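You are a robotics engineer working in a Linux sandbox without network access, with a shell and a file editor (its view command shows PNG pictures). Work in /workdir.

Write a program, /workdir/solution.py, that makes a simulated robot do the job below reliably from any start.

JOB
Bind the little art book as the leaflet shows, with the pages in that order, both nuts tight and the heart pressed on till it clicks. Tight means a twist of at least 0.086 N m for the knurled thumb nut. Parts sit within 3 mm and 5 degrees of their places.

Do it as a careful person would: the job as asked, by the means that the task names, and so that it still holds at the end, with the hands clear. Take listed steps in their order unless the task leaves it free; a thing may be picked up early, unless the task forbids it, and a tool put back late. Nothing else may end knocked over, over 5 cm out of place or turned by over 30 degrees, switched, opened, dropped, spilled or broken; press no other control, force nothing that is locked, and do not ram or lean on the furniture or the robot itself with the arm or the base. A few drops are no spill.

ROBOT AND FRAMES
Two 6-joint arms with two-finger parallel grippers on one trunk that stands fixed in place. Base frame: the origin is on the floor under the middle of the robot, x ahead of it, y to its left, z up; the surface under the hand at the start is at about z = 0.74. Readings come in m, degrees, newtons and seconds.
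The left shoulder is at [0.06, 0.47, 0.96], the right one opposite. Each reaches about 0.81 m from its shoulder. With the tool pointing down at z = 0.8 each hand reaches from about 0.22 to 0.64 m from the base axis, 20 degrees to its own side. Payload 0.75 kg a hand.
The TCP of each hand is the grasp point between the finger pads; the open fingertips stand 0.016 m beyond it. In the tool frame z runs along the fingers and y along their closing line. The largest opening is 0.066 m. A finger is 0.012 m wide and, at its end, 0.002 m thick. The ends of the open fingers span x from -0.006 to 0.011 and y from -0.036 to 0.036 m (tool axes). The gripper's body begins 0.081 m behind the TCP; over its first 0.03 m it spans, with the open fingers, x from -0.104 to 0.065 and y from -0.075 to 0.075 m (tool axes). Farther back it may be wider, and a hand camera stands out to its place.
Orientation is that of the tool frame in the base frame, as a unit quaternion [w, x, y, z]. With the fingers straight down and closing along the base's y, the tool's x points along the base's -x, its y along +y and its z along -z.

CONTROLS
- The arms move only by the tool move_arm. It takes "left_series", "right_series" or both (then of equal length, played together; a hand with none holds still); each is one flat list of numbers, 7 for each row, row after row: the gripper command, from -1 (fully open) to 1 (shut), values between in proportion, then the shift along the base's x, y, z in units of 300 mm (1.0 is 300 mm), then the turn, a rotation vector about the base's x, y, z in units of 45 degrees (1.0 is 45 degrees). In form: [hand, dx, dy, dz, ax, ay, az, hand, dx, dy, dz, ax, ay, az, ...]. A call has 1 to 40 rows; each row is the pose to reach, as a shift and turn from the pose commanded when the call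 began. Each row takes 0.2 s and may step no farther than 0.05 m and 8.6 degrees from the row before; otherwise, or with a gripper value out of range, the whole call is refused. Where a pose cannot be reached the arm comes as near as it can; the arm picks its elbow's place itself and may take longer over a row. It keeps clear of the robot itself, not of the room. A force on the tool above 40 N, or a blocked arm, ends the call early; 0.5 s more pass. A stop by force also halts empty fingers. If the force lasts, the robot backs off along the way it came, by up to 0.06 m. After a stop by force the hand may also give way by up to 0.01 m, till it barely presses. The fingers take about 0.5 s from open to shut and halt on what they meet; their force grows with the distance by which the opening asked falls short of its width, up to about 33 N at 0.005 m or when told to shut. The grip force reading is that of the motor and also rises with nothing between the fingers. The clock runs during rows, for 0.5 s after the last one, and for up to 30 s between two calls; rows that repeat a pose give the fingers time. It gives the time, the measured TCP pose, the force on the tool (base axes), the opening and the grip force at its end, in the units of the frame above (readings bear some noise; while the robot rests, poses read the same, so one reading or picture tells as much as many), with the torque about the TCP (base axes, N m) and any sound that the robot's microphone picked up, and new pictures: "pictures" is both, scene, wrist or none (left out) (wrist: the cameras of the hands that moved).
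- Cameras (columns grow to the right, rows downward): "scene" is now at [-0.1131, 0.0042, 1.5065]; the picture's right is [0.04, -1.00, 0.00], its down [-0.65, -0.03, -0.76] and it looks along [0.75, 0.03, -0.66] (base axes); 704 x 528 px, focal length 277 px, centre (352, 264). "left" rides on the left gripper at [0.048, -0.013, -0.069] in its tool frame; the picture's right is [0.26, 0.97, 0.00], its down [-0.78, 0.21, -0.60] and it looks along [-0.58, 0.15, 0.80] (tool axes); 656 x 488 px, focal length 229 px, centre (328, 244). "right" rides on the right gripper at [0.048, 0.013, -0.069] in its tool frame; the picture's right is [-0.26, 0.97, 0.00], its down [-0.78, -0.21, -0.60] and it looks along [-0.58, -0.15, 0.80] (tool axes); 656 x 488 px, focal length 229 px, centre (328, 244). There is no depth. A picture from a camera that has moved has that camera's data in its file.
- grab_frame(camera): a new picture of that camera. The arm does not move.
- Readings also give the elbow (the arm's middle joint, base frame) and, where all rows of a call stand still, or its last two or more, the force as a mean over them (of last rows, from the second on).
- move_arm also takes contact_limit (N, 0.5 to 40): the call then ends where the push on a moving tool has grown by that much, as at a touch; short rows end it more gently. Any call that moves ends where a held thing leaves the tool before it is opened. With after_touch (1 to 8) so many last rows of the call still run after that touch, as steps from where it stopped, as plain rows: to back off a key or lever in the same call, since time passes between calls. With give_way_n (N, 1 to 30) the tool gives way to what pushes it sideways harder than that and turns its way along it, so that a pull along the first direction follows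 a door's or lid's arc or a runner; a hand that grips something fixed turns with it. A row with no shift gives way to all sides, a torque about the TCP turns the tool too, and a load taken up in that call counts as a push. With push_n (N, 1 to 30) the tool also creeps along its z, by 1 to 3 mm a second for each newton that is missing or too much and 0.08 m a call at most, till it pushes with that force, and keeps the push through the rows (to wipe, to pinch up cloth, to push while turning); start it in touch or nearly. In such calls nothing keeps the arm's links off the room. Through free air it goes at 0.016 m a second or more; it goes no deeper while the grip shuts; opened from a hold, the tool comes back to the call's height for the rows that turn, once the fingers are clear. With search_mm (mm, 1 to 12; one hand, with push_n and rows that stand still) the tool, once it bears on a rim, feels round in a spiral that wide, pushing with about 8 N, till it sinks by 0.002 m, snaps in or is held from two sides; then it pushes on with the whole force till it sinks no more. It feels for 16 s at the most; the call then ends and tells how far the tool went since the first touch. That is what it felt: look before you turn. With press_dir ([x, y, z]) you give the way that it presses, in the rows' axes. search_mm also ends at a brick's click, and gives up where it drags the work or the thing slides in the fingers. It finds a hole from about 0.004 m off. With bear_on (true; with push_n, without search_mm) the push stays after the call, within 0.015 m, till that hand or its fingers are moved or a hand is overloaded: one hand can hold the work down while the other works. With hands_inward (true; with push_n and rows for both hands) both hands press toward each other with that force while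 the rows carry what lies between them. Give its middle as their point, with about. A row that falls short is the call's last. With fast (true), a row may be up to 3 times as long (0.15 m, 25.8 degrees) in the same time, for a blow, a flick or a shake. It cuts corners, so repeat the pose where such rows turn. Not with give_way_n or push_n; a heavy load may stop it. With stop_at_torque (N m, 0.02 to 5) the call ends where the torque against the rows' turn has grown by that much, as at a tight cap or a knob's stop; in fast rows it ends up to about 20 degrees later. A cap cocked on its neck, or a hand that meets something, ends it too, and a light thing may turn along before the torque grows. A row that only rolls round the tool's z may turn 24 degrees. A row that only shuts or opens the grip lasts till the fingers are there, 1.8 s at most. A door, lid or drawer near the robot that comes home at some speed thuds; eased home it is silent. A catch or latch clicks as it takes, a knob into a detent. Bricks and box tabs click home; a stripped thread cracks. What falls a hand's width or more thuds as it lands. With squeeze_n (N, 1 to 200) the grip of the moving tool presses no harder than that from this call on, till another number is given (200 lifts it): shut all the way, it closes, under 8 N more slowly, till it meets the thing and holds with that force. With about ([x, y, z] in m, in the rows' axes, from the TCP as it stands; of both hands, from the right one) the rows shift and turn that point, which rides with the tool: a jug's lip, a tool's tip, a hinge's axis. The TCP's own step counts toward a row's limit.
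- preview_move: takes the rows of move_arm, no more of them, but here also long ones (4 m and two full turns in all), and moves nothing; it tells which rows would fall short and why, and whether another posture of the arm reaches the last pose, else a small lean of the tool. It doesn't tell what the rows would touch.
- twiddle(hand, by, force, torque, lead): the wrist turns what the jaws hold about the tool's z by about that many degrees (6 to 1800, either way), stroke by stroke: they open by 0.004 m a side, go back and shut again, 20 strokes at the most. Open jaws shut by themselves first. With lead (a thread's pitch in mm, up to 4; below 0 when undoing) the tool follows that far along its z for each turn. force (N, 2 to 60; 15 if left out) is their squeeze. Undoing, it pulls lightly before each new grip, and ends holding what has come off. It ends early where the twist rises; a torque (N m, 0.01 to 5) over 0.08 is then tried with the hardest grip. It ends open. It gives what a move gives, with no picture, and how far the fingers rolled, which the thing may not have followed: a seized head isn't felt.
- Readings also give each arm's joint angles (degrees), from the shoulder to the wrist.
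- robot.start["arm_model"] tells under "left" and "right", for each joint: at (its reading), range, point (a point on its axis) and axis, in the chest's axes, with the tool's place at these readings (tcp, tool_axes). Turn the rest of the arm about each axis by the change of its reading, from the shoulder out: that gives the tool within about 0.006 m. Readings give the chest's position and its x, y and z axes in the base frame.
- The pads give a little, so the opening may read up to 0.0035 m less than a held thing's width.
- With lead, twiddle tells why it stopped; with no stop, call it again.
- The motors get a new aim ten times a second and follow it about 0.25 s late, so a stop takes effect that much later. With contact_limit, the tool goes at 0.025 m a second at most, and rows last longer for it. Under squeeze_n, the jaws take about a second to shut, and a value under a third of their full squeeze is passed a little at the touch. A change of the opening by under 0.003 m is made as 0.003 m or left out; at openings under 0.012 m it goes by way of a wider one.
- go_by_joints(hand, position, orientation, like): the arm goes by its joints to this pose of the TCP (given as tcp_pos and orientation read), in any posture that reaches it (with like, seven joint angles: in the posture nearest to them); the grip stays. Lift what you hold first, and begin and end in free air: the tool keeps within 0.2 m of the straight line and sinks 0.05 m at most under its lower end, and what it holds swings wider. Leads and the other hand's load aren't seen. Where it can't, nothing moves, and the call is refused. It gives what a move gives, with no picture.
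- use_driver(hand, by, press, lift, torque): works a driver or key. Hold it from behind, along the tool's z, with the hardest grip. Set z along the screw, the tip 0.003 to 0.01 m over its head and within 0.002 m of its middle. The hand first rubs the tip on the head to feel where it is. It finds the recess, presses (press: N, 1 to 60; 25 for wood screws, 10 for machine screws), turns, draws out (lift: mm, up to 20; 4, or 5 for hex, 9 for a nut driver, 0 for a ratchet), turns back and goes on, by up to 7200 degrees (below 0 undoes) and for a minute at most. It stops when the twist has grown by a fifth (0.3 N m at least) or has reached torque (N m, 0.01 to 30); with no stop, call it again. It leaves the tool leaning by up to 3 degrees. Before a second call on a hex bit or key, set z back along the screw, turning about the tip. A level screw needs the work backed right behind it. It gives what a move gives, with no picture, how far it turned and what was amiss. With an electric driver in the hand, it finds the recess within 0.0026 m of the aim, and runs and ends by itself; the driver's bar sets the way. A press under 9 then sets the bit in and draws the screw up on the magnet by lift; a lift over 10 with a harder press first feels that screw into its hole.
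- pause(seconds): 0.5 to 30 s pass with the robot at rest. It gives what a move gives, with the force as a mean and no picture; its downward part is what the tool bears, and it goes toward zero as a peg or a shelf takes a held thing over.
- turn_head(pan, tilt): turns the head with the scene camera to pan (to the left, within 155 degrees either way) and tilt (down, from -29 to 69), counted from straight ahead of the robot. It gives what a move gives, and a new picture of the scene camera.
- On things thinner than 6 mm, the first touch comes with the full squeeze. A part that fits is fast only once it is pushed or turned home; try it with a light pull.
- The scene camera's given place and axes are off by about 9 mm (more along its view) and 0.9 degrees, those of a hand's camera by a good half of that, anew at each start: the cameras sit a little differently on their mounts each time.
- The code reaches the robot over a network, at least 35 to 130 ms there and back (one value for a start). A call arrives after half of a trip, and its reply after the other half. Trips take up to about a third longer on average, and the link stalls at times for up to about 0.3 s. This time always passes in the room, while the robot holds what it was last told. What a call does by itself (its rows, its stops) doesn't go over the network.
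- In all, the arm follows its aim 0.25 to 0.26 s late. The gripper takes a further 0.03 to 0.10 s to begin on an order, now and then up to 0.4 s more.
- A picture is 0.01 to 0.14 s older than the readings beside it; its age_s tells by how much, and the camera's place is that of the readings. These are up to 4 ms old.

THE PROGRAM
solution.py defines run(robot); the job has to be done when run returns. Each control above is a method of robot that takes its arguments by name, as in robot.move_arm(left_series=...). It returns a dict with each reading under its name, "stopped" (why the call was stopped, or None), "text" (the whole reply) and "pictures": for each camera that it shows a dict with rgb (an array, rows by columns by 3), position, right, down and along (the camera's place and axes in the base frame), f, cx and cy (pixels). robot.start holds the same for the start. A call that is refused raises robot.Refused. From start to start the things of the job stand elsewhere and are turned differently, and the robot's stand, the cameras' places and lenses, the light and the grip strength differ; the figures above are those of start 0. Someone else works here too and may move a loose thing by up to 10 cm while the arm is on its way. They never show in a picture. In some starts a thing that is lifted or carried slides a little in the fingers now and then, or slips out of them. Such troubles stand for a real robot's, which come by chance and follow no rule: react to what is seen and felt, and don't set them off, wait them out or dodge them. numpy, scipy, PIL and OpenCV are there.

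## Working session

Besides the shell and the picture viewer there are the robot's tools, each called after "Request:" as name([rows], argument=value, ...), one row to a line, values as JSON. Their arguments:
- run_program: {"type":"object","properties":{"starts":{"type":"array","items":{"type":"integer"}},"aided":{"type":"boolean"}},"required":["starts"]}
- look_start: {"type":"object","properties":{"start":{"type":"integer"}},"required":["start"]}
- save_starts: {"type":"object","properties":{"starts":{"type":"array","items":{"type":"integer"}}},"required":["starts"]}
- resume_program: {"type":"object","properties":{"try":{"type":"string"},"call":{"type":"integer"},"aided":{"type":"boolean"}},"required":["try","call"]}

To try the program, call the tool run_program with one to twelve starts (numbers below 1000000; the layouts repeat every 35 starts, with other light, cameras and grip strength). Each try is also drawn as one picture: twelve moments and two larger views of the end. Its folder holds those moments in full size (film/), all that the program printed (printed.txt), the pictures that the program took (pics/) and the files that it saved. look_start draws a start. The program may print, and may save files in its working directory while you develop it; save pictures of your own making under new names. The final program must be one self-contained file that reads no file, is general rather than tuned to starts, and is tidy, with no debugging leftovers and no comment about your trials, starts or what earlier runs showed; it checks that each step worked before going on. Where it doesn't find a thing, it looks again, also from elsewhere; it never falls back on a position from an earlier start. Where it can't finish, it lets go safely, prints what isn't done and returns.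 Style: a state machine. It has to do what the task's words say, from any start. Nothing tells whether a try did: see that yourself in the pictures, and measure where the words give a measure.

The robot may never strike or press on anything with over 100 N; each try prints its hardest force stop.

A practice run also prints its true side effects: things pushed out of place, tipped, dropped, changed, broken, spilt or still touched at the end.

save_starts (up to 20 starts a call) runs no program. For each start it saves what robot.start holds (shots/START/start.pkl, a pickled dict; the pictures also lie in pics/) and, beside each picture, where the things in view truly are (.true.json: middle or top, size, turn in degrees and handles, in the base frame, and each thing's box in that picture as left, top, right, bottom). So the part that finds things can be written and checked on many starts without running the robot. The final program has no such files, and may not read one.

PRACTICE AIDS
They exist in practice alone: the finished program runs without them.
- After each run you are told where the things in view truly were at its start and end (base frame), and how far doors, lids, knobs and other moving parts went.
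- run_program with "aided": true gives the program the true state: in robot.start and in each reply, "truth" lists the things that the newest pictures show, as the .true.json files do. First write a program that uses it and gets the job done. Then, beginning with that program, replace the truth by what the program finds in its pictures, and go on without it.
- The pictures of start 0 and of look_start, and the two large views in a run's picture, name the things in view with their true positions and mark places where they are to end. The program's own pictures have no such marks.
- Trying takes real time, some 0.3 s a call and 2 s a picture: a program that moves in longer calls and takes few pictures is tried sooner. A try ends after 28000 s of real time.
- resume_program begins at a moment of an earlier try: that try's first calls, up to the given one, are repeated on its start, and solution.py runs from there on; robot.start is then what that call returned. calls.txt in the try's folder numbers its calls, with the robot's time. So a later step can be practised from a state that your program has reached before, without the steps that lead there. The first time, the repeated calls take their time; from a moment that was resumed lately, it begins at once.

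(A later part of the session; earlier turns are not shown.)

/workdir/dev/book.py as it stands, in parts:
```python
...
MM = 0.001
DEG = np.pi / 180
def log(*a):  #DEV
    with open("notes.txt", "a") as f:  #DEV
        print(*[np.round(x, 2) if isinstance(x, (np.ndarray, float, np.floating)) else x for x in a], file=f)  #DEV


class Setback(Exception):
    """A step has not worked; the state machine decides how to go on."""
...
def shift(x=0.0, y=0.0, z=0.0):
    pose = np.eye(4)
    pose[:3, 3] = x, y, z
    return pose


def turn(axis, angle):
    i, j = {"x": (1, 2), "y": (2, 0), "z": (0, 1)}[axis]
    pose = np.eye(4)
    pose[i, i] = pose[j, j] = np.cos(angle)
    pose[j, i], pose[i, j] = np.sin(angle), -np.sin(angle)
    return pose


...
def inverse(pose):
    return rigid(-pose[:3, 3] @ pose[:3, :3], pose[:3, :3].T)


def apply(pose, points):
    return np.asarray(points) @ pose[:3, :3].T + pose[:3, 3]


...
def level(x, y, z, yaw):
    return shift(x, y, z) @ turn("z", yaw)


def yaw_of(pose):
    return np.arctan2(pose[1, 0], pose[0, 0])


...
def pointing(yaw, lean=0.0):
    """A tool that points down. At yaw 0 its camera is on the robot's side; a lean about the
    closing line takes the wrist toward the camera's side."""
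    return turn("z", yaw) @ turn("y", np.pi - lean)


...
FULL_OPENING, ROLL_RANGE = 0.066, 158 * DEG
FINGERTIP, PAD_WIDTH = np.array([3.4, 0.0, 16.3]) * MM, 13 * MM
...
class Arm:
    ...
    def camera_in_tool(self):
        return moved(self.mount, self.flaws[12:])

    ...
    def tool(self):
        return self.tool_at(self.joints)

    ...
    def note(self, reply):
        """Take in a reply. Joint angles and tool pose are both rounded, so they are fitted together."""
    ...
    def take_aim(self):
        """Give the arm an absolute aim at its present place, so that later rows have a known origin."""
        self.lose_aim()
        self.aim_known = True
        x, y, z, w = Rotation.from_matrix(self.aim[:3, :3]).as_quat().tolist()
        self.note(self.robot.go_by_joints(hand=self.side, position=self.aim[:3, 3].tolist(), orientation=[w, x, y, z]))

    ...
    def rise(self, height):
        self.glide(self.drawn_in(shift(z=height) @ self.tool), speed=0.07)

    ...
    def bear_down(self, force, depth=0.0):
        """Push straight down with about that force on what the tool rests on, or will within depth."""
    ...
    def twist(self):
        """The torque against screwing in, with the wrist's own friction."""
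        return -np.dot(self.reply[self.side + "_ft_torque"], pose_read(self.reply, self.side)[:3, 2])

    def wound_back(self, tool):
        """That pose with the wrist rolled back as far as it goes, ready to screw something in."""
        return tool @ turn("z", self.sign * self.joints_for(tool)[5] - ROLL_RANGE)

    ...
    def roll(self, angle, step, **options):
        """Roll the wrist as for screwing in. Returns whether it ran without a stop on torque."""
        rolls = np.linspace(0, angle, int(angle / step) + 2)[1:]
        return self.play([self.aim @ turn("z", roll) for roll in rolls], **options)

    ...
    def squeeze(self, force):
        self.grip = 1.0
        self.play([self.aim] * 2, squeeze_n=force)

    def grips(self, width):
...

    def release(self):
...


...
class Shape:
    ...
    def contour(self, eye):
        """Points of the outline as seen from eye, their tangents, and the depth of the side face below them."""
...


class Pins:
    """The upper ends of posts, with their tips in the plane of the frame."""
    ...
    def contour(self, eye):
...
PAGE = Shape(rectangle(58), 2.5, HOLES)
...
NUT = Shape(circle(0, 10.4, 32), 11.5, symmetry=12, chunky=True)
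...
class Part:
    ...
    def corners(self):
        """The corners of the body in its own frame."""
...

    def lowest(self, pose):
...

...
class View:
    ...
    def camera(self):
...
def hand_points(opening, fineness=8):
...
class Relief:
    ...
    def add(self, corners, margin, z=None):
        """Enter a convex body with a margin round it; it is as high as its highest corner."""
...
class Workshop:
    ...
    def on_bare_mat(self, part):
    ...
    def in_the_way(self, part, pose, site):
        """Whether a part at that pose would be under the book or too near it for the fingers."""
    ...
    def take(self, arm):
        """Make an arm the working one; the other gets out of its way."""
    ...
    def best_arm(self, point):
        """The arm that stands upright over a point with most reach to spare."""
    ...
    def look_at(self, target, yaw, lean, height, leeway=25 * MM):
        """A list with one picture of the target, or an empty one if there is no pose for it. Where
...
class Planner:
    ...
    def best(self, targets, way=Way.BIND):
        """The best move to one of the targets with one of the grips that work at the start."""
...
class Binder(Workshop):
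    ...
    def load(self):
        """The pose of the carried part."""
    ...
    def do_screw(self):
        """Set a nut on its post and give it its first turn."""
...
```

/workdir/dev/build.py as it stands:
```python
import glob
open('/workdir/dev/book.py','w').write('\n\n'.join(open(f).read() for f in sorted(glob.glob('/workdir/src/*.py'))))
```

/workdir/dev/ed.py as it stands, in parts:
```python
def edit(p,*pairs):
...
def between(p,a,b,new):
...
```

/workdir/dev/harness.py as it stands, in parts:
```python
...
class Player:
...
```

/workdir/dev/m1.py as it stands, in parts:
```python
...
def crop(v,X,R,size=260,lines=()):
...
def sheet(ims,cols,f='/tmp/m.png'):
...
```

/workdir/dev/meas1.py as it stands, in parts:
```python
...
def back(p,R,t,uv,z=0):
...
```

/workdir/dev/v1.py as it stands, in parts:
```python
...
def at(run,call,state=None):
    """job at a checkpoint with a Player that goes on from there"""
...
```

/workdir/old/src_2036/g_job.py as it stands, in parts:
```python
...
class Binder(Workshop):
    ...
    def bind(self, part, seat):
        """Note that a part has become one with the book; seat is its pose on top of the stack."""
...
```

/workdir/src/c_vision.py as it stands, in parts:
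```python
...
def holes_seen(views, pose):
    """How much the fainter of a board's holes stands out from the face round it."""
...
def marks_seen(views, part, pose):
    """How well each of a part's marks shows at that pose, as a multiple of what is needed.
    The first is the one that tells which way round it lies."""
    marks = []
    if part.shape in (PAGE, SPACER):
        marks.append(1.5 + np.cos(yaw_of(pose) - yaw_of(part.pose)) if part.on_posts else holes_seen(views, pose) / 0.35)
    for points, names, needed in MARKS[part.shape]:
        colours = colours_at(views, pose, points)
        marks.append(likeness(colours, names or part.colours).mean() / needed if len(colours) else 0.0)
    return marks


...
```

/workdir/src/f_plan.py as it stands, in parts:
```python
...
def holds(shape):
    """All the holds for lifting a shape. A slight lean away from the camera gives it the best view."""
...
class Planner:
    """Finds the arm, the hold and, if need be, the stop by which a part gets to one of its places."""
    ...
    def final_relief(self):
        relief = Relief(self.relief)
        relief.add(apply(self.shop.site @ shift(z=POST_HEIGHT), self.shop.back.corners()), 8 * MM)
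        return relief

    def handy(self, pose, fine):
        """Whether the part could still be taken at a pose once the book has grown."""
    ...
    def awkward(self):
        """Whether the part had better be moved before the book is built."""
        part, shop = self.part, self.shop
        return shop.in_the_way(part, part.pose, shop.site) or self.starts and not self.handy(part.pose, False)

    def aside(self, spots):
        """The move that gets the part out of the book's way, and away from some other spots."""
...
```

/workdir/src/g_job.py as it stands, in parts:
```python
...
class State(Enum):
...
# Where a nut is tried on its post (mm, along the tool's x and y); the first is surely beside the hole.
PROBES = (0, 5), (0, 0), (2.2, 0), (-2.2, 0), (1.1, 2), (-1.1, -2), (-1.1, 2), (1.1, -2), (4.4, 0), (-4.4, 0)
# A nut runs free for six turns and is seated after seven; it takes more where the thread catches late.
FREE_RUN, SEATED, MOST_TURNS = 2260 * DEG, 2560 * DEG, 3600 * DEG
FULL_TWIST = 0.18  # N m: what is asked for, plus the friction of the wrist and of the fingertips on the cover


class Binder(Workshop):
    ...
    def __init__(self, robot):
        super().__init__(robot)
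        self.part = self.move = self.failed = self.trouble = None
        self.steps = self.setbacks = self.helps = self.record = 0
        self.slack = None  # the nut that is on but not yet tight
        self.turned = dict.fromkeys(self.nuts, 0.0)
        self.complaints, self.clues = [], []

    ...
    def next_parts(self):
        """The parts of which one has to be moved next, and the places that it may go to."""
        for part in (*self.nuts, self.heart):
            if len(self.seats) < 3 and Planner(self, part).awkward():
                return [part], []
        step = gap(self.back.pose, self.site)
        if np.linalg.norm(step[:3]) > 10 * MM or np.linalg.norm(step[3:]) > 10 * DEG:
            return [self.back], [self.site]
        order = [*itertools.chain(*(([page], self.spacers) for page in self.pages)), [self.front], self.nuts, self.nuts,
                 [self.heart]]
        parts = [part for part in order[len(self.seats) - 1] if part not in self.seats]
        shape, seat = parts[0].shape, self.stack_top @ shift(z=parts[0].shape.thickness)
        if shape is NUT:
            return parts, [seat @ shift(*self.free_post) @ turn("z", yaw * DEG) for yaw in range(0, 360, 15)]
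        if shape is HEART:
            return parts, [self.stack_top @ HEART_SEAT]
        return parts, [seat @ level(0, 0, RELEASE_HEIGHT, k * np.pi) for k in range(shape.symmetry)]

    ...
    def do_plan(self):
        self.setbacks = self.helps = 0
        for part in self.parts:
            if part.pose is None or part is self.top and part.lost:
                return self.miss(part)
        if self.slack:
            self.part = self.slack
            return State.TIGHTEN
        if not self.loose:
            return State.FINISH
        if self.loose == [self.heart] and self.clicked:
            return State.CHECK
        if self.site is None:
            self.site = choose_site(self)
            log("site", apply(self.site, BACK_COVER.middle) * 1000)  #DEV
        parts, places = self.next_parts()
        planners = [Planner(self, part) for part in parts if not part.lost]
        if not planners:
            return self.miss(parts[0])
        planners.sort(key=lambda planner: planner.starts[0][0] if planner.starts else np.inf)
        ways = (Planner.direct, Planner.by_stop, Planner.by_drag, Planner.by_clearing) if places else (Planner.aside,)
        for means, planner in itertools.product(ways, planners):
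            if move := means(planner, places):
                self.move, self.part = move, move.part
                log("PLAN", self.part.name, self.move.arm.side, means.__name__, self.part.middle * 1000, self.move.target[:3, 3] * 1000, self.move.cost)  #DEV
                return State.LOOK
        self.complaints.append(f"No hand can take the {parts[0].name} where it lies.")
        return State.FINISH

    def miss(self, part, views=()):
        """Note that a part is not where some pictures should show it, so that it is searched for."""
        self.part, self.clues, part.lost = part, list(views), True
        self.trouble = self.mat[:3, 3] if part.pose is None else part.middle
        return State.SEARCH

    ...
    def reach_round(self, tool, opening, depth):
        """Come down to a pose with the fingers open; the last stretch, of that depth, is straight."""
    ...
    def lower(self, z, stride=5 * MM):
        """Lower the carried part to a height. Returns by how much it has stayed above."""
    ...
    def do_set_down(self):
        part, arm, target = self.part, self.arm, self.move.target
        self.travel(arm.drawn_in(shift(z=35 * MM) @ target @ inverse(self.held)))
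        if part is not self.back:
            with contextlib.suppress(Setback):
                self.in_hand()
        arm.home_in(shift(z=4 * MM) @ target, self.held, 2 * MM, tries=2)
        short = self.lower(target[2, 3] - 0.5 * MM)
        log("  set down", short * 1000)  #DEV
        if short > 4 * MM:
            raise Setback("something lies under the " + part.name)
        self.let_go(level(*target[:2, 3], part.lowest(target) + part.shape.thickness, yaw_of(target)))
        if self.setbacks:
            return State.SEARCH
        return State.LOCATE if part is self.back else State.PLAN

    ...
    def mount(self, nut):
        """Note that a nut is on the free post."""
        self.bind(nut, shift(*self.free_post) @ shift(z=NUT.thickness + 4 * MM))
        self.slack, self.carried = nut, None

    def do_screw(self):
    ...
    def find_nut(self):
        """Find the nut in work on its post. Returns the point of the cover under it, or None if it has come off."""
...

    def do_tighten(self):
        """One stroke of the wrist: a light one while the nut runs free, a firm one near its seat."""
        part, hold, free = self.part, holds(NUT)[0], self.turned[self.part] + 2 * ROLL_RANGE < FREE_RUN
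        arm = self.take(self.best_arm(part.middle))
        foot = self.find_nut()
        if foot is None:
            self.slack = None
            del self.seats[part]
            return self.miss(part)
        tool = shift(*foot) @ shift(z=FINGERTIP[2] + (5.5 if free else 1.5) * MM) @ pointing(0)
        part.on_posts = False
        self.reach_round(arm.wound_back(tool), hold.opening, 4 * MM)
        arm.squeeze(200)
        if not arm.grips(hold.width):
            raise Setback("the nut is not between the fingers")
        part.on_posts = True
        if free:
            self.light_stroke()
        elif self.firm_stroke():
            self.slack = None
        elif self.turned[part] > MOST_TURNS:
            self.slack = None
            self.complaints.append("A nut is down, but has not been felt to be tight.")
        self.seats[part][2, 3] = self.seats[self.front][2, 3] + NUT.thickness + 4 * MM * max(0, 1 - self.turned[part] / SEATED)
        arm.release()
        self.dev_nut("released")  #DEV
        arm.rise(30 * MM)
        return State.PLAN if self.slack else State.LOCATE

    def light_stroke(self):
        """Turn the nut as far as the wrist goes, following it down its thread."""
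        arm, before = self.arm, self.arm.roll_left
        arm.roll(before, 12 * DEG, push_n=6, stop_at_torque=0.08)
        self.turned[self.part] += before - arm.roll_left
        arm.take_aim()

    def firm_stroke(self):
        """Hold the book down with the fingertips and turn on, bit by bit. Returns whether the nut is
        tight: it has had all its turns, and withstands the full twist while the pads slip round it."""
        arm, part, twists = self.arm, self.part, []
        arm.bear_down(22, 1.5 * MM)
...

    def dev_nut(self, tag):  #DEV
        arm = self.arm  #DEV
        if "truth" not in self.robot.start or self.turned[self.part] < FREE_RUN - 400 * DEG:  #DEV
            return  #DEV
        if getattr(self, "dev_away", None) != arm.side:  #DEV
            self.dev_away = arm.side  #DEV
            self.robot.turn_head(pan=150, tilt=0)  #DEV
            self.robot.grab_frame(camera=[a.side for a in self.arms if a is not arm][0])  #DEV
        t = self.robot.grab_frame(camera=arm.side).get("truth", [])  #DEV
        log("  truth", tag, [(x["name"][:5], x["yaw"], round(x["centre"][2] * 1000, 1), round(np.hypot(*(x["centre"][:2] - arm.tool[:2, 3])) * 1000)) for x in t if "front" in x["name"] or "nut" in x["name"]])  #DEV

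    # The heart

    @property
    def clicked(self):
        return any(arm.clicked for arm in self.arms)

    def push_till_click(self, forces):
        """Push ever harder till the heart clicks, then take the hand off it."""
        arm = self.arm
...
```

```bash
cd /workdir/dev; cat > u7.py <<'E'
# final true state of the stack: tilt, offset and yaw of each board relative to the back cover
from v1 import *
import glob,sys
for d in sorted(glob.glob(f'/workdir/runs/{sys.argv[1]}*')):
    P=Player(d); best=None
    for i in range(len(P.log)-1,max(0,len(P.log)-40),-1):
        t=P.log[i][2].get('truth',[])
        if sum(x['name'][:5] in('paint','space') for x in t)>=13 and t[0]['name'][:4]=='back': best=t; break
    if not best: print(d[-12:],'no view'); continue
    b=best[0]; R=turn('z',-b['yaw']*DEG)[:2,:2]; rows=sorted((x for x in best[1:] if x['name'][:5] in('paint','space','front')),key=lambda x:x['centre'][2])
    off=[R@(np.array(x['centre'][:2])-b['centre'][:2])*1000-[0,20*(x['name'][0]=='s')] for x in rows]
    print(d[-12:],i-len(P.log),'tilt',''.join(str(x['tilt']) for x in rows),'off',np.round(np.hypot(*np.array(off).T)).astype(int),'yaw',[int((x['yaw']-b['yaw']+90)%180-90) for x in rows])
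E
python3 u7.py 040; python3 u7.py 038
```

```text
s/040_start0 no view
/040_start10 -22 tilt 000000111122222 off [0 1 1 1 0 1 0 1 0 2 0 1 2 0 0] yaw [-1, 0, 0, -1, -1, -1, 0, -1, -1, -1, 0, 0, 0, -1, -1]
/040_start11 -1 tilt 00001111112222 off [0 0 1 1 1 0 0 1 1 0 1 1 1 1] yaw [0, 0, 0, 0, 0, 0, -1, -1, -1, -1, 0, 0, -1, -1]
/040_start15 -5 tilt 000000111122223 off [1 0 1 0 0 1 0 1 1 0 0 1 0 1 1] yaw [0, 0, 0, 1, 0, 1, 0, 0, 0, 0, 1, 1, 1, 0, -1]
/040_start16 no view
/040_start17 no view
/040_start19 no view
s/040_start3 -1 tilt 1400000000000000 off [124   1 326 325 329 172 338   1 284   1   1   1   1   0   1] yaw [-4, 0, -1, -1, -1, -3, 1, 0, -1, 0, 0, 0, 0, 0, 0]
s/040_start7 no view
s/040_start9 -1 tilt 000000111222323 off [0 1 0 1 0 0 0 1 0 1 0 1 1 0 1] yaw [0, 0, 0, 0, 0, 0, 0, 0, 0, 0, 0, 0, 0, 0, -1]
s/038_start0 -1 tilt 000000000000000 off [  0   1 291   0   1   0   5   8   6   7   7   8   7   8   7] yaw [0, 0, 5, 0, 0, 0, 10, 12, 11, 11, 11, 11, 11, 11, 10]
/038_start10 -1 tilt 000000011111222 off [1 1 1 1 1 1 1 1 0 1 1 1 2 0 0] yaw [0, 0, 0, 0, 0, 0, 0, 0, 0, 0, 0, 0, 0, -1, 0]
/038_start12 -1 tilt 000000112122223 off [0 1 0 0 1 1 0 1 1 0 0 1 1 0 1] yaw [1, 1, 1, 1, 0, 0, 0, 0, 0, 0, 0, 0, 0, 1, 0]
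/038_start14 -1 tilt 000000112122233 off [1 1 1 1 1 1 1 1 1 1 1 1 1 1 1] yaw [0, 0, 0, 0, 0, 0, 0, 0, 0, 0, 0, 0, 0, 0, 0]
/038_start15 -1 tilt 000000111112222 off [1 1 1 1 1 0 1 0 1 0 1 0 0 1 1] yaw [0, 0, 0, 0, 0, 0, 0, 0, 0, 0, 0, 0, 1, 1, 0]
/038_start16 -1 tilt 000000011112222 off [0 0 1 0 1 0 0 1 1 1 0 1 1 1 1] yaw [0, 0, 0, 0, 0, 1, 0, 0, 0, 0, 0, 1, 1, 1, 0]
/038_start19 -1 tilt 000001111112222 off [1 1 1 0 0 0 1 0 1 0 1 0 0 0 1] yaw [0, 0, 0, 0, 0, 0, 0, 0, 0, 0, 0, 0, 1, 0, 0]
s/038_start3 -1 tilt 000000111112222 off [1 1 1 1 1 2 0 1 1 1 0 1 2 1 1] yaw [0, 0, 0, 0, 0, 0, 1, 0, 0, 0, 0, 0, 0, 1, 0]
s/038_start7 -1 tilt 000000000000000 off [0 0 0 1 0 0 0 0 0 0 0 0 0 0 0] yaw [0, 0, 0, 0, 0, 0, 0, 0, 0, 0, 0, 0, 0, 1, 1]
s/038_start9 -1 tilt 000000011112222 off [1 1 0 1 1 1 1 1 1 1 1 1 1 1 1] yaw [0, 0, 0, 0, 0, -1, -1, 0, 0, 0, 0, 0, 0, 0, 0]
```

```bash
cd /workdir; for s in 0 10 11 15 16 17 19 7 9; do echo "start $s"; awk '/^@.*SCREW/{on=1; next} on&&/^@/{on=0; print ""} on&&/in hand/{printf " H[%s %s x%s z%s]",$3,$4,$5=="["?$6:$5,$5=="["?$8:$7} on&&/  book/{gsub(/[][]/," "); printf " B(%s %s %s)",$5,$6,$7} on&&/  posts/{gsub(/[][]/," "); printf " P(%s| %s %s %s)",$2,$3,$4,$5} on&&/probe/{gsub(/[][]/," "); printf " %s,%s:%.1f",$2,$3,$6} on&&/started/{gsub(/[][]/," "); printf " S(%s %s %s)",$2,$3,$4}' runs/040_start$s/notes.txt | tr -d '['; done
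```

```text
start 0
 H14 0.78 x-1.72 z-0.78] H16 0.89 x-1.64 z-0.89] B(0.54 -0.86 -2.13) P(0.47| 0.04 -0.01 0.26) 0,5:-0.0 0,0:0.1 2.2,0:-0.1 -2.2,0:-0.1 1.1,2:0.1 -1.1,-2:-0.1 -1.1,2:0.0 1.1,-2:-0.1 4.4,0:-0.1 -4.4,0:-0.2
 H12 0.67 x-1.5 z-1.25] H16 0.89 x-1.52 z-1.24] B(2.02 -1.2 -1.57) P(0.53| 0.39 0.49 0.22) 0,5:-0.3 0,0:-0.2 2.2,0:-0.2 -2.2,0:-0.1 1.1,2:-0.0 -1.1,-2:0.3 -1.1,2:-0.4 1.1,-2:-0.6 4.4,0:1.8 S(3.8 -3.62 -1.88)
 H16 0.84 x-0.63 z-0.51] H13 0.72 x-0.69 z-0.33] B(0.14 -0.05 -1.63) P(0.53| 0.64 0.07 0.16) 0,5:0.8 0,0:1.8 S(0.78 -0.64 -3.41)
start 10
 H17 0.94 x-0.5 z1.32] H14 0.78 x0.25 z-0.] B(-0.25 -1.31 -0.3) P(0.88| -0.57 0.82 0.14) 0,5:-0.5 0,0:0.1 2.2,0:1.9 S(0.7 -1.97 -2.84)
 H14 0.82 x0.3 z-1.86] H14 0.82 x1.62 z-2.28] B(-1.42 -0.36 -0.62) P(0.65| 0.2 -0.69 0.17) 0,5:-1.7 0,0:-0.3 2.2,0:0.0 -2.2,0:-0.1 1.1,2:-0.2 -1.1,-2:0.1 -1.1,2:-0.2 1.1,-2:-0.3 4.4,0:1.8 S(0.82 -3.94 -1.04)
start 11
 H16 0.94 x0.31 z-1.32] H17 1.0 x0.88 z-2.36] B(0.44 -1.23 -0.24) P(0.94| -0.63 1.49 0.68) 0,5:-0.1 0,0:2.4 S(0.93 -1.03 -2.52)
 H18 1.0 x-0.71 z-0.29] H16 0.89 x0.13 z-1.49] B(0.8 0.62 -1.36) P(0.59| 0.1 -0.61 0.23) 0,5:-0.9 0,0:2.5 S(-0.42 0.82 -1.81)
start 15
 H14 0.78 x0.59 z-0.37] H14 0.78 x1.01 z-0.89] B(0.59 -0.14 -0.19) P(0.59| 0.29 0.15 0.03) 0,5:-0.5 0,0:2.1 S(-0.26 0.38 -2.02)
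 H17 0.94 x-0.74 z-0.52] H15 0.88 x0.16 z-2.04] B(0.33 -0.62 -1.19) P(0.71| 0.25 -0.11 0.26) 0,5:-0.8 0,0:-0.1 2.2,0:2.0 S(1.11 -3.85 -1.76)
start 16
 H16 0.89 x-0.5 z-0.14] H15 0.88 x-0.14 z-0.86] B(1.21 0.12 -0.06) P(0.53| -0.42 -0.49 0.01) 0,5:-0.7 0,0:2.1 S(-0.44 -0.24 -2.27)
 H16 0.89 x0.11 z-0.71] H15 0.88 x0.61 z-1.75] B(0.6 0.21 -0.7) P(0.53| -0.21 -0.09 0.26) 0,5:-0.6 0,0:2.1 S(0.37 -0.69 -2.17)
start 17
 H16 0.89 x-0.33 z-0.93] H16 0.94 x0.14 z-1.51] B(0.02 -0.22 -1.7) P(0.59| 0.38 0.59 -0.04) 0,5:0.6 0,0:2.2 S(-0.22 -0.44 -3.68)
 H12 0.75 x0.8 z-1.72] H12 0.75 x1.62 z-2.85] B(0.79 0.13 -0.42) P(0.82| 0.36 -0.97 -0.01) 0,5:-1.3 0,0:2.1 S(0.97 -0.8 -2.03)
start 19
 H14 0.88 x0.39 z-0.37] H16 1.0 x0.31 z-0.35] B(0.69 0.27 -0.99) P(0.59| -0.53 -0.16 0.25) 0,5:-0.1 0,0:2.2 S(0.62 -0.08 -2.63)
 H17 0.94 x-1.11 z-1.43] H16 0.89 x-0.48 z-2.53] B(1.43 -0.14 0.45) P(0.35| 0.06 0.34 0.13) 0,5:-1.1 0,0:0.2 2.2,0:-0.2 -2.2,0:0.1 1.1,2:-0.2 -1.1,-2:-0.3 -1.1,2:-0.4 1.1,-2:-0.3 4.4,0:-0.2 -4.4,0:-0.1
 H15 0.88 x-0.35 z-2.96] H17 1.0 x-0.14 z-3.22] B(2.65 -2.29 -1.89) P(0.65| -0.46 -0.02 0.22) 0,5:-1.6 0,0:2.1 S(1.02 -1.86 -1.18)
start 7
 H18 1.0 x-1.96 z-0.85] H16 0.89 x-1.48 z-1.79] B(-0.4 0.06 -1.48) P(0.29| 0.67 -0.5 0.08) 0,5:1.4 0,0:-0.5 2.2,0:-0.2 -2.2,0:1.7 S(-0.93 1.18 -4.14)
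 H16 0.94 x0.27 z0.51] H15 0.88 x1.38 z-1.84] B(-5.15 -0.43 -2.5) P(0.71| 0.92 -0.97 -0.1) 0,5:-0.8 0,0:1.8 S(2.74 0.86 -2.34)
start 9
 H14 0.88 x-1.37 z-1.79] H12 0.75 x-1.1 z-2.45] B(0.36 0.01 -0.23) P(0.65| 0.11 -0.44 0.) 0,5:0.2 0,0:-0.0 2.2,0:2.1 S(2.54 -3.24 -3.31)
 H15 0.94 x-0.79 z2.37] H8 0.53 x-0.39 z1.51] B(1.1 -0.27 -0.17) P(0.71| 0.36 -0.76 0.05) 0,5:-0.3 0,0:2.1 S(1.48 -1.19 -2.69)
```

```bash
cd /workdir/dev; cat > /tmp/a.py <<'E'
from v1 import *
import book
ims=[]
for run,which in ('040_start0',0),('040_start19',1),('040_start10',1),('040_start16',0):
    cks=pickle.load(open(f'/workdir/runs/{run}/ck.pkl','rb')); n0=[n for n,s,b in cks if s=='SCREW'][which]
    job,st,P=at(run,n0,'SCREW'); seen={}
    job.feel_for_tip=lambda goal: (seen.update(goal=goal),1/0)
    ap=job.aim_at_posts
    def aim(view,posts): seen.update(view=view,tool=job.arm.tool,held=job.held,post=posts); r=ap(view,posts); seen.update(tips=r); return r
    job.aim_at_posts=aim
    book.log=lambda *a:None
    try: job.do_screw()
    except ZeroDivisionError: pass
    v=seen['view']; tool=v.camera@inverse(job.arm.camera_in_tool()); nut=tool@seen['held']
    pts=apply(nut,NUT.contour(inverse(nut)[:3,:3]@v.camera[:3,3]+inverse(nut)[:3,3])[0])
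    ims.append(crop(v,apply(nut,[0,0,-.006]),.025,330,[pts]))
    tip=apply(seen['tips'],seen['post'])[0]
    pp=apply(seen['tips'],Pins(seen['post']).contour(apply(inverse(seen['tips']),v.camera[:3,3]))[0])
    ims.append(crop(v,tip,.02,330,[pp])); ims.append(cv2.resize(v.rgb,(330,330)))
    T=P.log[P.i-P.base][2].get('truth',[]); b=[x for x in T if 'back' in x['name']]
    if b: 
        b=b[0]; tp=apply(level(*b['centre'],b['yaw']*DEG),seen['post'][0]+[0,.02,0]); print(run,'tip est',tip*1000,'true',tp*1000,'in tool axes',seen['goal'][:3,:3].T@(tp-tip)*0, (seen['goal']@inverse(seen['held']))[:3,:3].T@(tp-tip)*1000)
    print('  tool yaw',yaw_of(seen['goal']@inverse(seen['held']))/DEG, 'view tool yaw',yaw_of(tool)/DEG,'offset',(inverse(tool)@seen['goal'])[:3,3]*1000)
    for i in range(P.i,P.i+26):
        r=P.log[i][2]; T=r.get('truth',[]); n=[x for x in T if 'nut' in x['name'] and x['centre'][2]>.81]
        if n and i%5==0:
            job.arm.note(P.get(i)); print('   ',i,'nut true',n[0]['centre'],n[0]['tilt'],'est',apply(job.arm.tool@seen['held'],[0,0,-.00575])*1000)
sheet(ims,6)
E
PYTHONPATH=$PYTHONPATH:. python3 /tmp/a.py
```

```text
040_start0 tip est [450.08 186.2  807.26] true [457.37 183.34 777.  ] in tool axes [-0. -0. -0.] [ 6.36 -4.71 30.24]
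  tool yaw -59.799406889243684 view tool yaw -58.72303732590534 offset [ 6.61 -1.16 27.11]
040_start19 tip est [402.93 216.66 807.13] true [404.24 210.72 777.  ] in tool axes [-0.  0. -0.] [ 5.88  2.43 30.07]
  tool yaw -55.48634852673357 view tool yaw -56.18555470840241 offset [ 8.1  -2.84 26.54]
    1105 nut true [0.401, 0.211, 0.823] 0 est [398.51 215.61 823.23]
    1110 nut true [0.4, 0.212, 0.813] 0 est [398.02 216.32 814.08]
    1115 nut true [0.405, 0.214, 0.82] 0 est [402.16 219.01 821.24]
    1120 nut true [0.404, 0.215, 0.813] 0 est [401.78 219.62 813.81]
    1125 nut true [0.405, 0.212, 0.82] 0 est [402.76 216.57 820.33]
040_start10 tip est [319.    23.63 807.17] true [318.73  27.32 777.  ] in tool axes [-0.  0. -0.] [-3.74 -0.3  30.16]
  tool yaw -81.13697504546953 view tool yaw -79.45922772275442 offset [12.74  5.78 26.04]
040_start16 tip est [310.12 170.22 807.01] true [306.13 171.89 777.  ] in tool axes [ 0.  0. -0.] [-2.74  3.38 30.01]
  tool yaw -72.46356375304083 view tool yaw -73.39034091020788 offset [11.7   5.06 28.05]
```

View /tmp/m.png

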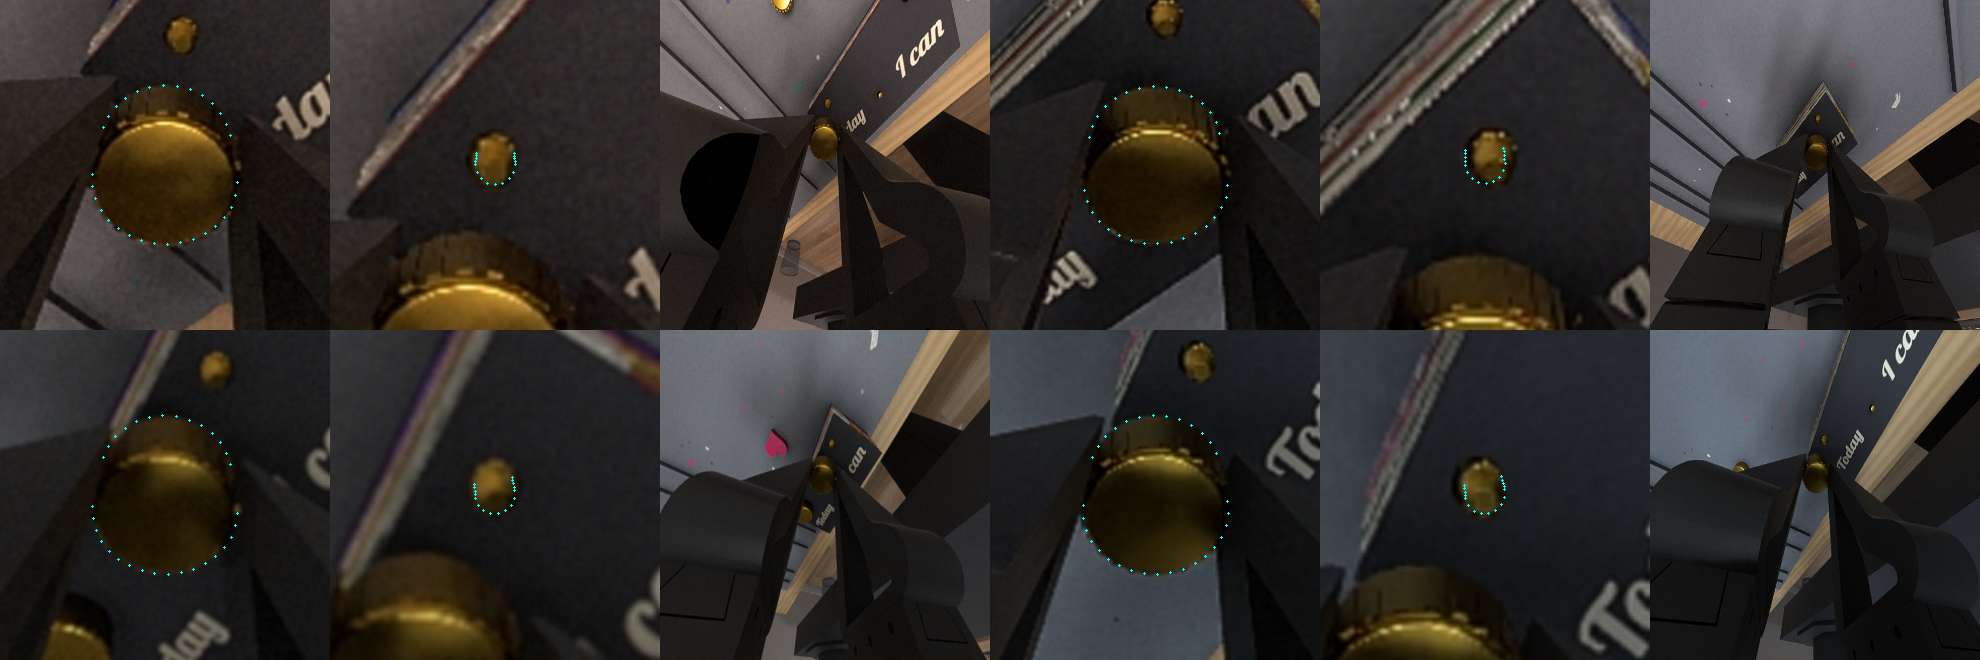

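```bash
cd /workdir/dev; cat > /tmp/a.py <<'E'
from v1 import *
for run,which in ('040_start19',1),('040_start0',0):
    cks=pickle.load(open(f'/workdir/runs/{run}/ck.pkl','rb')); n0=[n for n,s,b in cks if s=='SCREW'][which]
    job,st,P=at(run,n0,'SCREW'); post=job.free_post; print(run,post)
    last=None
    for i in range(n0+5,n0+125):
        n,kw,r=P.log[i]; T=r.get('truth',[]); b=[x for x in T if 'back' in x['name']]; nut=[x for x in T if 'nut' in x['name'] and x['centre'][2]>.809]
        if n!='move_arm' or not b: continue
        job.arm.note(P.get(i)); b=b[0]; tp=apply(level(*b['centre'],b['yaw']*DEG),post+[0,.02,0]); load=job.arm.tool@job.held
        if last is not None and load[2,3]>last[0]+.002 and last[0]<.822: print(*last[1])
        last=load[2,3],(i,'tip',tp[:2]*1000,b['yaw'],'nut',nut and (np.array(nut[0]['centre'])*1000,nut[0]['tilt']),'est',load[:3,3]*1000,'F',job.arm.force)
E
PYTHONPATH=$PYTHONPATH:. python3 /tmp/a.py; grep -n "probe" ../runs/040_start19/notes.txt | sed -n 3,12p
```

```text
040_start19 [0.04 0.   0.  ]
1111 tip [405.24 210.72] -88.0 nut (array([401., 212., 813.]), 0) est [397.57 217.11 818.77] F [-1.5  0.5  6.4]
1121 tip [405.24 210.72] -88.0 nut (array([405., 214., 813.]), 0) est [401.44 220.3  818.52] F [-1.3 -0.1  7.3]
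1131 tip [405.24 209.72] -88.0 nut (array([406., 213., 813.]), 0) est [403.19 219.04 818.7 ] F [-1.5  0.6  8.8]
1141 tip [406.24 209.72] -88.0 nut (array([404., 216., 813.]), 0) est [401.07 222.19 818.38] F [-0.7 -0.7  9.4]
1152 tip [406.24 209.72] -88.0 nut (array([404., 213., 813.]), 0) est [400.83 218.81 818.56] F [-2.   1.4  7.8]
1158 tip [406.24 209.72] -88.0 nut (array([406., 217., 816.]), 0) est [403.03 222.51 821.58] F [-0.5 -0.2  0.3]
1168 tip [406.86 210.1 ] -87.0 nut (array([407., 217., 813.]), 0) est [403.74 222.71 818.65] F [-2.4  0.4  8.5]
1178 tip [406.86 210.1 ] -87.0 nut (array([403., 214., 813.]), 0) est [399.74 220.19 818.75] F [-0.6 -0.3  9.5]
1184 tip [406.86 210.1 ] -87.0 nut (array([406., 216., 816.]), 0) est [402.83 221.92 821.41] F [-0.1  0.2  1. ]
1194 tip [407.86 209.1 ] -87.0 nut (array([408., 215., 813.]), 0) est [404.66 220.65 818.69] F [-1.9  1.9  8. ]
1201 tip [407.86 209.1 ] -87.0 nut (array([406., 212., 815.]), 0) est [403.   217.67 820.35] F [ 0.1 -1.2  1.6]
1210 tip [407.86 209.1 ] -87.0 nut (array([407., 211., 813.]), 0) est [403.72 216.85 818.58] F [-1.6  1.   8.8]
1216 tip [407.86 209.1 ] -87.0 nut (array([402., 218., 816.]), 0) est [399.23 224.17 821.41] F [ 0.6 -0.6  1.9]
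040_start0 [-0.04  0.    0.  ]
1356 tip [457.37 183.34] -89.0 nut [] est [445.05 187.75 818.82] F [-1.6  0.1  8.3]
1366 tip [457.37 182.34] -89.0 nut [] est [449.65 189.42 818.76] F [-0.4  1.6  7.4]
1372 tip [457.37 182.34] -89.0 nut [] est [450.78 187.55 821.56] F [ 1.1 -0.6  1. ]
1381 tip [458.37 182.34] -89.0 nut [] est [451.18 187.93 818.83] F [-2.2  0.6  7.9]
1391 tip [458.37 182.34] -89.0 nut [] est [448.75 191.9  818.93] F [-1.7  1.5  7.9]
1402 tip [458.37 182.34] -89.0 nut [] est [447.3  188.34 821.53] F [-0.1 -0.2  0.5]
1411 tip [458.37 182.34] -89.0 nut [] est [448.67 187.67 818.68] F [-0.2 -0.6  6.8]
1417 tip [458.37 182.34] -89.0 nut [] est [449.76 192.81 821.96] F [-0.2 -1.4  1.3]
1422 tip [458.37 182.34] -89.0 nut [] est [450.44 192.74 821.9 ] F [ 0.4 -1.2  1.4]
1432 tip [458.37 182.34] -89.0 nut [] est [451.26 192.62 818.77] F [0.4 0.9 7.4]
1442 tip [458.37 182.34] -89.0 nut [] est [448.11 189.94 818.65] F [-0.7  0.2  9.3]
1452 tip [459.37 182.34] -89.0 nut [] est [452.36 190.28 818.81] F [-2.3  0.9  7.6]
1463 tip [459.37 182.34] -89.0 nut [] est [452.01 187.03 818.72] F [-2.   1.2  7.2]
791:  probe 0 5 [ 0.9   4.91 -1.1 ] 3.44 [-1.5  0.5  6.4]
798:  probe 0 0 [ 0.48 -0.09  0.25] 3.66 [-1.3 -0.1  7.3]
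805:  probe 2.2 0 [ 2.51 -0.81 -0.2 ] 3.87 [-1.5  0.6  8.8]
812:  probe -2.2 0 [-1.29 -0.84  0.15] 3.27 [-0.7 -0.7  9.4]
819:  probe 1.1 2 [ 1.35  1.27 -0.2 ] 3.88 [-2.   1.4  7.8]
832:  probe -1.1 -2 [-0.21 -3.35 -0.26] 4.33 [-2.4  0.4  8.5]
839:  probe -1.1 2 [-0.4   1.39 -0.38] 3.25 [-0.6 -0.3  9.5]
852:  probe 1.1 -2 [ 2.01 -2.93 -0.31] 3.65 [-1.9  1.9  8. ]
865:  probe 4.4 0 [ 4.6  -0.01 -0.23] 3.36 [-1.6  1.   8.8]
878:  probe -4.4 0 [-2.92 -0.58 -0.11] 3.47 [-2.2  1.2  7.9]
```

```bash
cd /workdir
PYTHONPATH=$PYTHONPATH:dev python3 - <<'E'
from ed import *
g='src/g_job.py'
edit(g,
('''PROBES = (0, 5), (0, 0), (2.2, 0), (-2.2, 0), (1.1, 2), (-1.1, -2), (-1.1, 2), (1.1, -2), (4.4, 0), (-4.4, 0)
# A nut runs free for six turns and is seated after seven; it takes more where the thread catches late.
FREE_RUN, SEATED, MOST_TURNS = 2260 * DEG, 2560 * DEG, 3600 * DEG
FULL_TWIST = 0.18  # N m: what is asked for, plus the friction of the wrist and of the fingertips on the cover
''','''# Each touch nudges the book a little along x, so the later ones lie farther that way.
PROBES = (0, 5), (0, 0), (2.2, 0), (-1.6, 0), (4.4, 0), (3.3, 2), (3.3, -2), (1.1, 2), (1.1, -2), (6.6, 0), (5.5, 2), (5.5, -2)
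# A nut runs free for about six turns and is seated within one more, or later where its thread catches late.
FREE_RUN, MOST_TURNS = 2260 * DEG, 3600 * DEG
FULL_TWIST = 0.26  # N m: what is asked for, plus the friction of the wrist and of the fingertips on the cover
'''),
('''        self.slack = None  # the nut that is on but not yet tight
''','''        self.slack, self.resisting = [], set()  # nuts that are on but not yet tight; those that have met their seat
'''),
('''            self.part = self.slack
''','''            self.part = self.slack[0]
'''),
('''        """Note that a nut is on the free post."""
        self.bind(nut, shift(*self.free_post) @ shift(z=NUT.thickness + 4 * MM))
        self.slack, self.carried = nut, None
''','''        """Note that a nut is on the free post. Its fellow has to be tightened again after it."""
        self.slack = [nut] + [other for other in self.nuts if other in self.seats]
        self.bind(nut, shift(*self.free_post) @ shift(z=NUT.thickness + 4 * MM))
        self.resisting.discard(nut)
        self.carried = None
'''),
('''        for part in (*self.nuts, self.heart):
            if len(self.seats) < 3 and Planner(self, part).awkward():
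                return [part], []
''',''),
('''        parts, places = self.next_parts()
        planners =''','''        for part in (*self.nuts, self.heart) if len(self.seats) < 3 else ():
            planner = Planner(self, part)
            if planner.awkward() and (move := planner.aside([])):
                return self.adopt(move)
        parts, places = self.next_parts()
        planners ='''),
('''        ways = (Planner.direct, Planner.by_stop, Planner.by_drag, Planner.by_clearing) if places else (Planner.aside,)
        for means, planner in itertools.product(ways, planners):
            if move := means(planner, places):
                self.move, self.part = move, move.part
                log("PLAN", self.part.name, self.move.arm.side, means.__name__, self.part.middle * 1000, self.move.target[:3, 3] * 1000, self.move.cost)  #DEV
                return State.LOOK
''','''        for means, planner in itertools.product((Planner.direct, Planner.by_stop, Planner.by_drag, Planner.by_clearing), planners):
            if move := means(planner, places):
                return self.adopt(move)
'''),
('''    def miss(self, part, views=()):''','''    def adopt(self, move):
        self.move, self.part = move, move.part
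        log("PLAN", self.part.name, move.arm.side, move.way.name, self.part.middle * 1000, move.target[:3, 3] * 1000, move.cost)  #DEV
        return State.LOOK

    def miss(self, part, views=()):'''),
('''        short = self.lower(target[2, 3] - 0.5 * MM)
        log("  set down", short * 1000)  #DEV
        if short > 4 * MM:
''','''        short = self.lower(target[2, 3] - 0.5 * MM)
        overhang = part.lowest(self.load) - apply(arm.tool, hand_points(arm.opening))[:, 2].min()
        log("  set down", short * 1000, overhang * 1000)  #DEV
        if short > 4 * MM + max(0.0, overhang):
'''))
between(g,'    def do_tighten(self):','    def dev_nut(','''    def do_tighten(self):
        """One stroke of the wrist: a light one while the nut runs free, a firm one near its seat,
        and a short, hard one once it resists."""
        part, arm = self.part, self.take(self.best_arm(self.part.middle))
        foot = self.find_nut()
        if foot is None:
            self.slack.remove(part)
            del self.seats[part]
            return self.miss(part)
        tool = arm.wound_back(shift(*foot) @ shift(z=FINGERTIP[2] + 1.5 * MM) @ pointing(0))
        self.dev_watch()  #DEV
        if part in self.resisting:
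            along_spine = (yaw_of(tool) - yaw_of(self.back.pose) - 110 * DEG) % np.pi
            self.grip_nut(tool @ turn("z", along_spine) @ shift(-FINGERTIP[0]))
            self.hard_stroke()
        elif self.turned[part] + 2 * ROLL_RANGE > FREE_RUN:
            self.grip_nut(tool)
            self.firm_stroke()
        else:
            self.grip_nut(shift(z=4 * MM) @ tool)
            self.light_stroke()
        arm.release()
        arm.bear_down(0)
        arm.rise(30 * MM)
        self.dev_nut("released")  #DEV
        height = NUT.thickness + 4 * MM * max(0, 1 - self.turned[part] / FREE_RUN)
        self.seats[part][2, 3] = self.seats[self.front][2, 3] + height
        if part in self.slack and self.turned[part] > MOST_TURNS:
            self.slack.remove(part)
            self.complaints.append("A nut is down, but has not been felt to be tight.")
        return State.PLAN if self.slack else State.LOCATE

    def grip_nut(self, tool):
        hold, self.part.on_posts = holds(NUT)[0], False
        self.reach_round(tool, hold.opening, 4 * MM)
        self.arm.squeeze(200)
        if not self.arm.grips(hold.width):
            raise Setback("the nut is not between the fingers")
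        self.part.on_posts = True

    def light_stroke(self):
        """Turn the nut as far as the wrist goes, following it down its thread."""
        arm, before = self.arm, self.arm.roll_left
        arm.roll(before, 12 * DEG, push_n=6, stop_at_torque=0.08)
        self.turned[self.part] += before - arm.roll_left
        arm.take_aim()

    def twist_on(self, angle):
        """Turn the nut a little and return the twist."""
        self.arm.roll(angle, 5 * DEG)
        self.turned[self.part] += angle
        self.dev_nut("turn")  #DEV
        return self.arm.twist

    def firm_stroke(self):
        """Hold the book down with the fingertips and turn on till the nut resists or the pads slip round it."""
        arm, twists, width = self.arm, [0.0], self.arm.opening
        arm.bear_down(22, 1.5 * MM)
        self.dev_nut("firm")  #DEV
        while arm.roll_left > 15 * DEG and self.part not in self.resisting:
            arm.bear_down(22)
            twists.append(self.twist_on(15 * DEG))
            if np.mean(twists[-2:]) > 0.9 * FULL_TWIST or arm.opening < width - 0.7 * MM:
                self.resisting.add(self.part)

    def hard_stroke(self):
        """The nut is tight if it withstands the full twist for several steps in a row. The pads are
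        centred on it, and the fingertips stay away from the cover's edge, on which they could catch."""
        arm, twists = self.arm, [0.0] * 5
        arm.bear_down(26, 1.5 * MM)
        arm.bear_down(26)
        self.dev_nut("hard")  #DEV
        for _ in range(14):
            twists.append(self.twist_on(3 * DEG))
            if np.mean(twists[-5:]) > FULL_TWIST:
                return self.slack.remove(self.part)
        self.resisting.discard(self.part)

''')
between(g,'    def dev_nut(','    # The heart','''    def dev_watch(self):  #DEV
        arm = self.arm  #DEV
        if "truth" not in self.robot.start or self.turned[self.part] < FREE_RUN - 320 * DEG:  #DEV
            return  #DEV
        if getattr(self, "dev_away", None) != arm.side:  #DEV
            self.dev_away = arm.side  #DEV
            self.robot.turn_head(pan=150, tilt=0)  #DEV
            self.robot.grab_frame(camera=[a.side for a in self.arms if a is not arm][0])  #DEV
        for yaw, lean in (0, -10), (0, 10), (90, 0), (-90, 0), (40, 0):  #DEV
            self.look_at(self.front.middle, yaw * DEG, lean * DEG, 0.11)  #DEV
            t = self.robot.grab_frame(camera=arm.side)["truth"]  #DEV
            if len(t) < 16 and sum("nut" in x["name"] and x["centre"][2] > 0.8 for x in t) == sum(n in self.seats for n in self.nuts) and t[0]["name"][:4] == "back":  #DEV
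                return  #DEV

    def dev_nut(self, tag):  #DEV
        arm = self.arm  #DEV
        t = arm.reply.get("truth", [])  #DEV
        bk = [x for x in t if "back" in x["name"]] or [x for x in t if "front" in x["name"]]  #DEV
        nuts = [((turn("z", -bk[0]["yaw"] * DEG)[:2, :2] @ (np.array(x["centre"][:2]) - bk[0]["centre"][:2]))[0] > 0, round((x["yaw"] - bk[0]["yaw"]) % 360)) for x in t if bk and "nut" in x["name"] and x["centre"][2] > 0.8]  #DEV
        log("  N", tag, round(self.turned[self.part] / DEG), arm.twist, arm.opening * 1000, "/".join("AB"[int(a)] + str(b) for a, b in sorted(nuts)) or "?", bk[0]["yaw"] if bk else "?", arm.tool[:3, 3] * 1000, arm.force)  #DEV

''')
edit('src/f_plan.py',
('''self.shop.back.corners()), 8 * MM)''','''self.shop.back.corners()), 25 * MM)'''),
('''        return shop.in_the_way(part, part.pose, shop.site) or self.starts and not self.handy(part.pose, False)''',
'''        return shop.in_the_way(part, part.pose, shop.site) or not (shop.on_bare_mat(part) and self.handy(part.pose, False))'''))
edit('src/c_vision.py',
('''        marks.append(1.5 + np.cos(yaw_of(pose) - yaw_of(part.pose)) if part.on_posts else holes_seen(views, pose) / 0.35)''',
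'''        as_before = 0.0 if part.pose is None else np.cos(yaw_of(pose) - yaw_of(part.pose))
        marks.append(1.5 + as_before if part.on_posts else holes_seen(views, pose) / 0.25 + 0.7 * as_before * (part.shape is PAGE))'''))
E
python3 dev/build.py; cat dev/ed.py; grep -n "^@" runs/040_start3/notes.txt | tail -8 | tr '\n' ' '; grep -n "^@.*TIGHTEN" runs/040_start10/notes.txt | tr '\n' ' '
```

```text
def edit(p,*pairs):
    p='/workdir/src/'+p; s=open(p).read()
    for a,b in pairs:
        assert s.count(a)==1,(p,a,s.count(a)); s=s.replace(a,b)
    open(p,'w').write(s)
def between(p,a,b,new):
    p='/workdir/src/'+p; s=open(p).read(); assert s.count(a)==1,(a,s.count(a)); i=s.index(a); j=s.index(b,i+1); open(p,'w').write(s[:i]+new+s[j:])
341:@ 481 LOOK 447 343:@ 487 SEARCH 453 347:@ 502 LOCATE 467 350:@ 508 PLAN 472 352:@ 508 LOOK 473 354:@ 514 SEARCH 481 380:@ 604 FINISH 582 381:@ 605 DONE 586 676:@ 855 TIGHTEN 911 686:@ 875 TIGHTEN 965 696:@ 895 TIGHTEN 1013 706:@ 915 TIGHTEN 1061 716:@ 934 TIGHTEN 1106 727:@ 956 TIGHTEN 1163 738:@ 977 TIGHTEN 1210 764:@ 1025 TIGHTEN 1338 781:@ 1055 TIGHTEN 1391 798:@ 1085 TIGHTEN 1439 999:@ 1325 TIGHTEN 1684 1009:@ 1344 TIGHTEN 1727 1019:@ 1365 TIGHTEN 1769 1029:@ 1384 TIGHTEN 1818 1039:@ 1403 TIGHTEN 1866 1050:@ 1423 TIGHTEN 1905 1062:@ 1444 TIGHTEN 1939 1088:@ 1498 TIGHTEN 2051 1111:@ 1546 TIGHTEN 2121 1137:@ 1599 TIGHTEN 2202 1162:@ 1651 TIGHTEN 2265 Traceback (most recent call last):
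  File "<stdin>", line 3, in <module>
  File "/workdir/dev/ed.py", line 2, in edit
    p='/workdir/src/'+p; s=open(p).read()
                           ~~~~^^^
FileNotFoundError: [Errno 2] No such file or directory: '/workdir/src/src/g_job.py'
```

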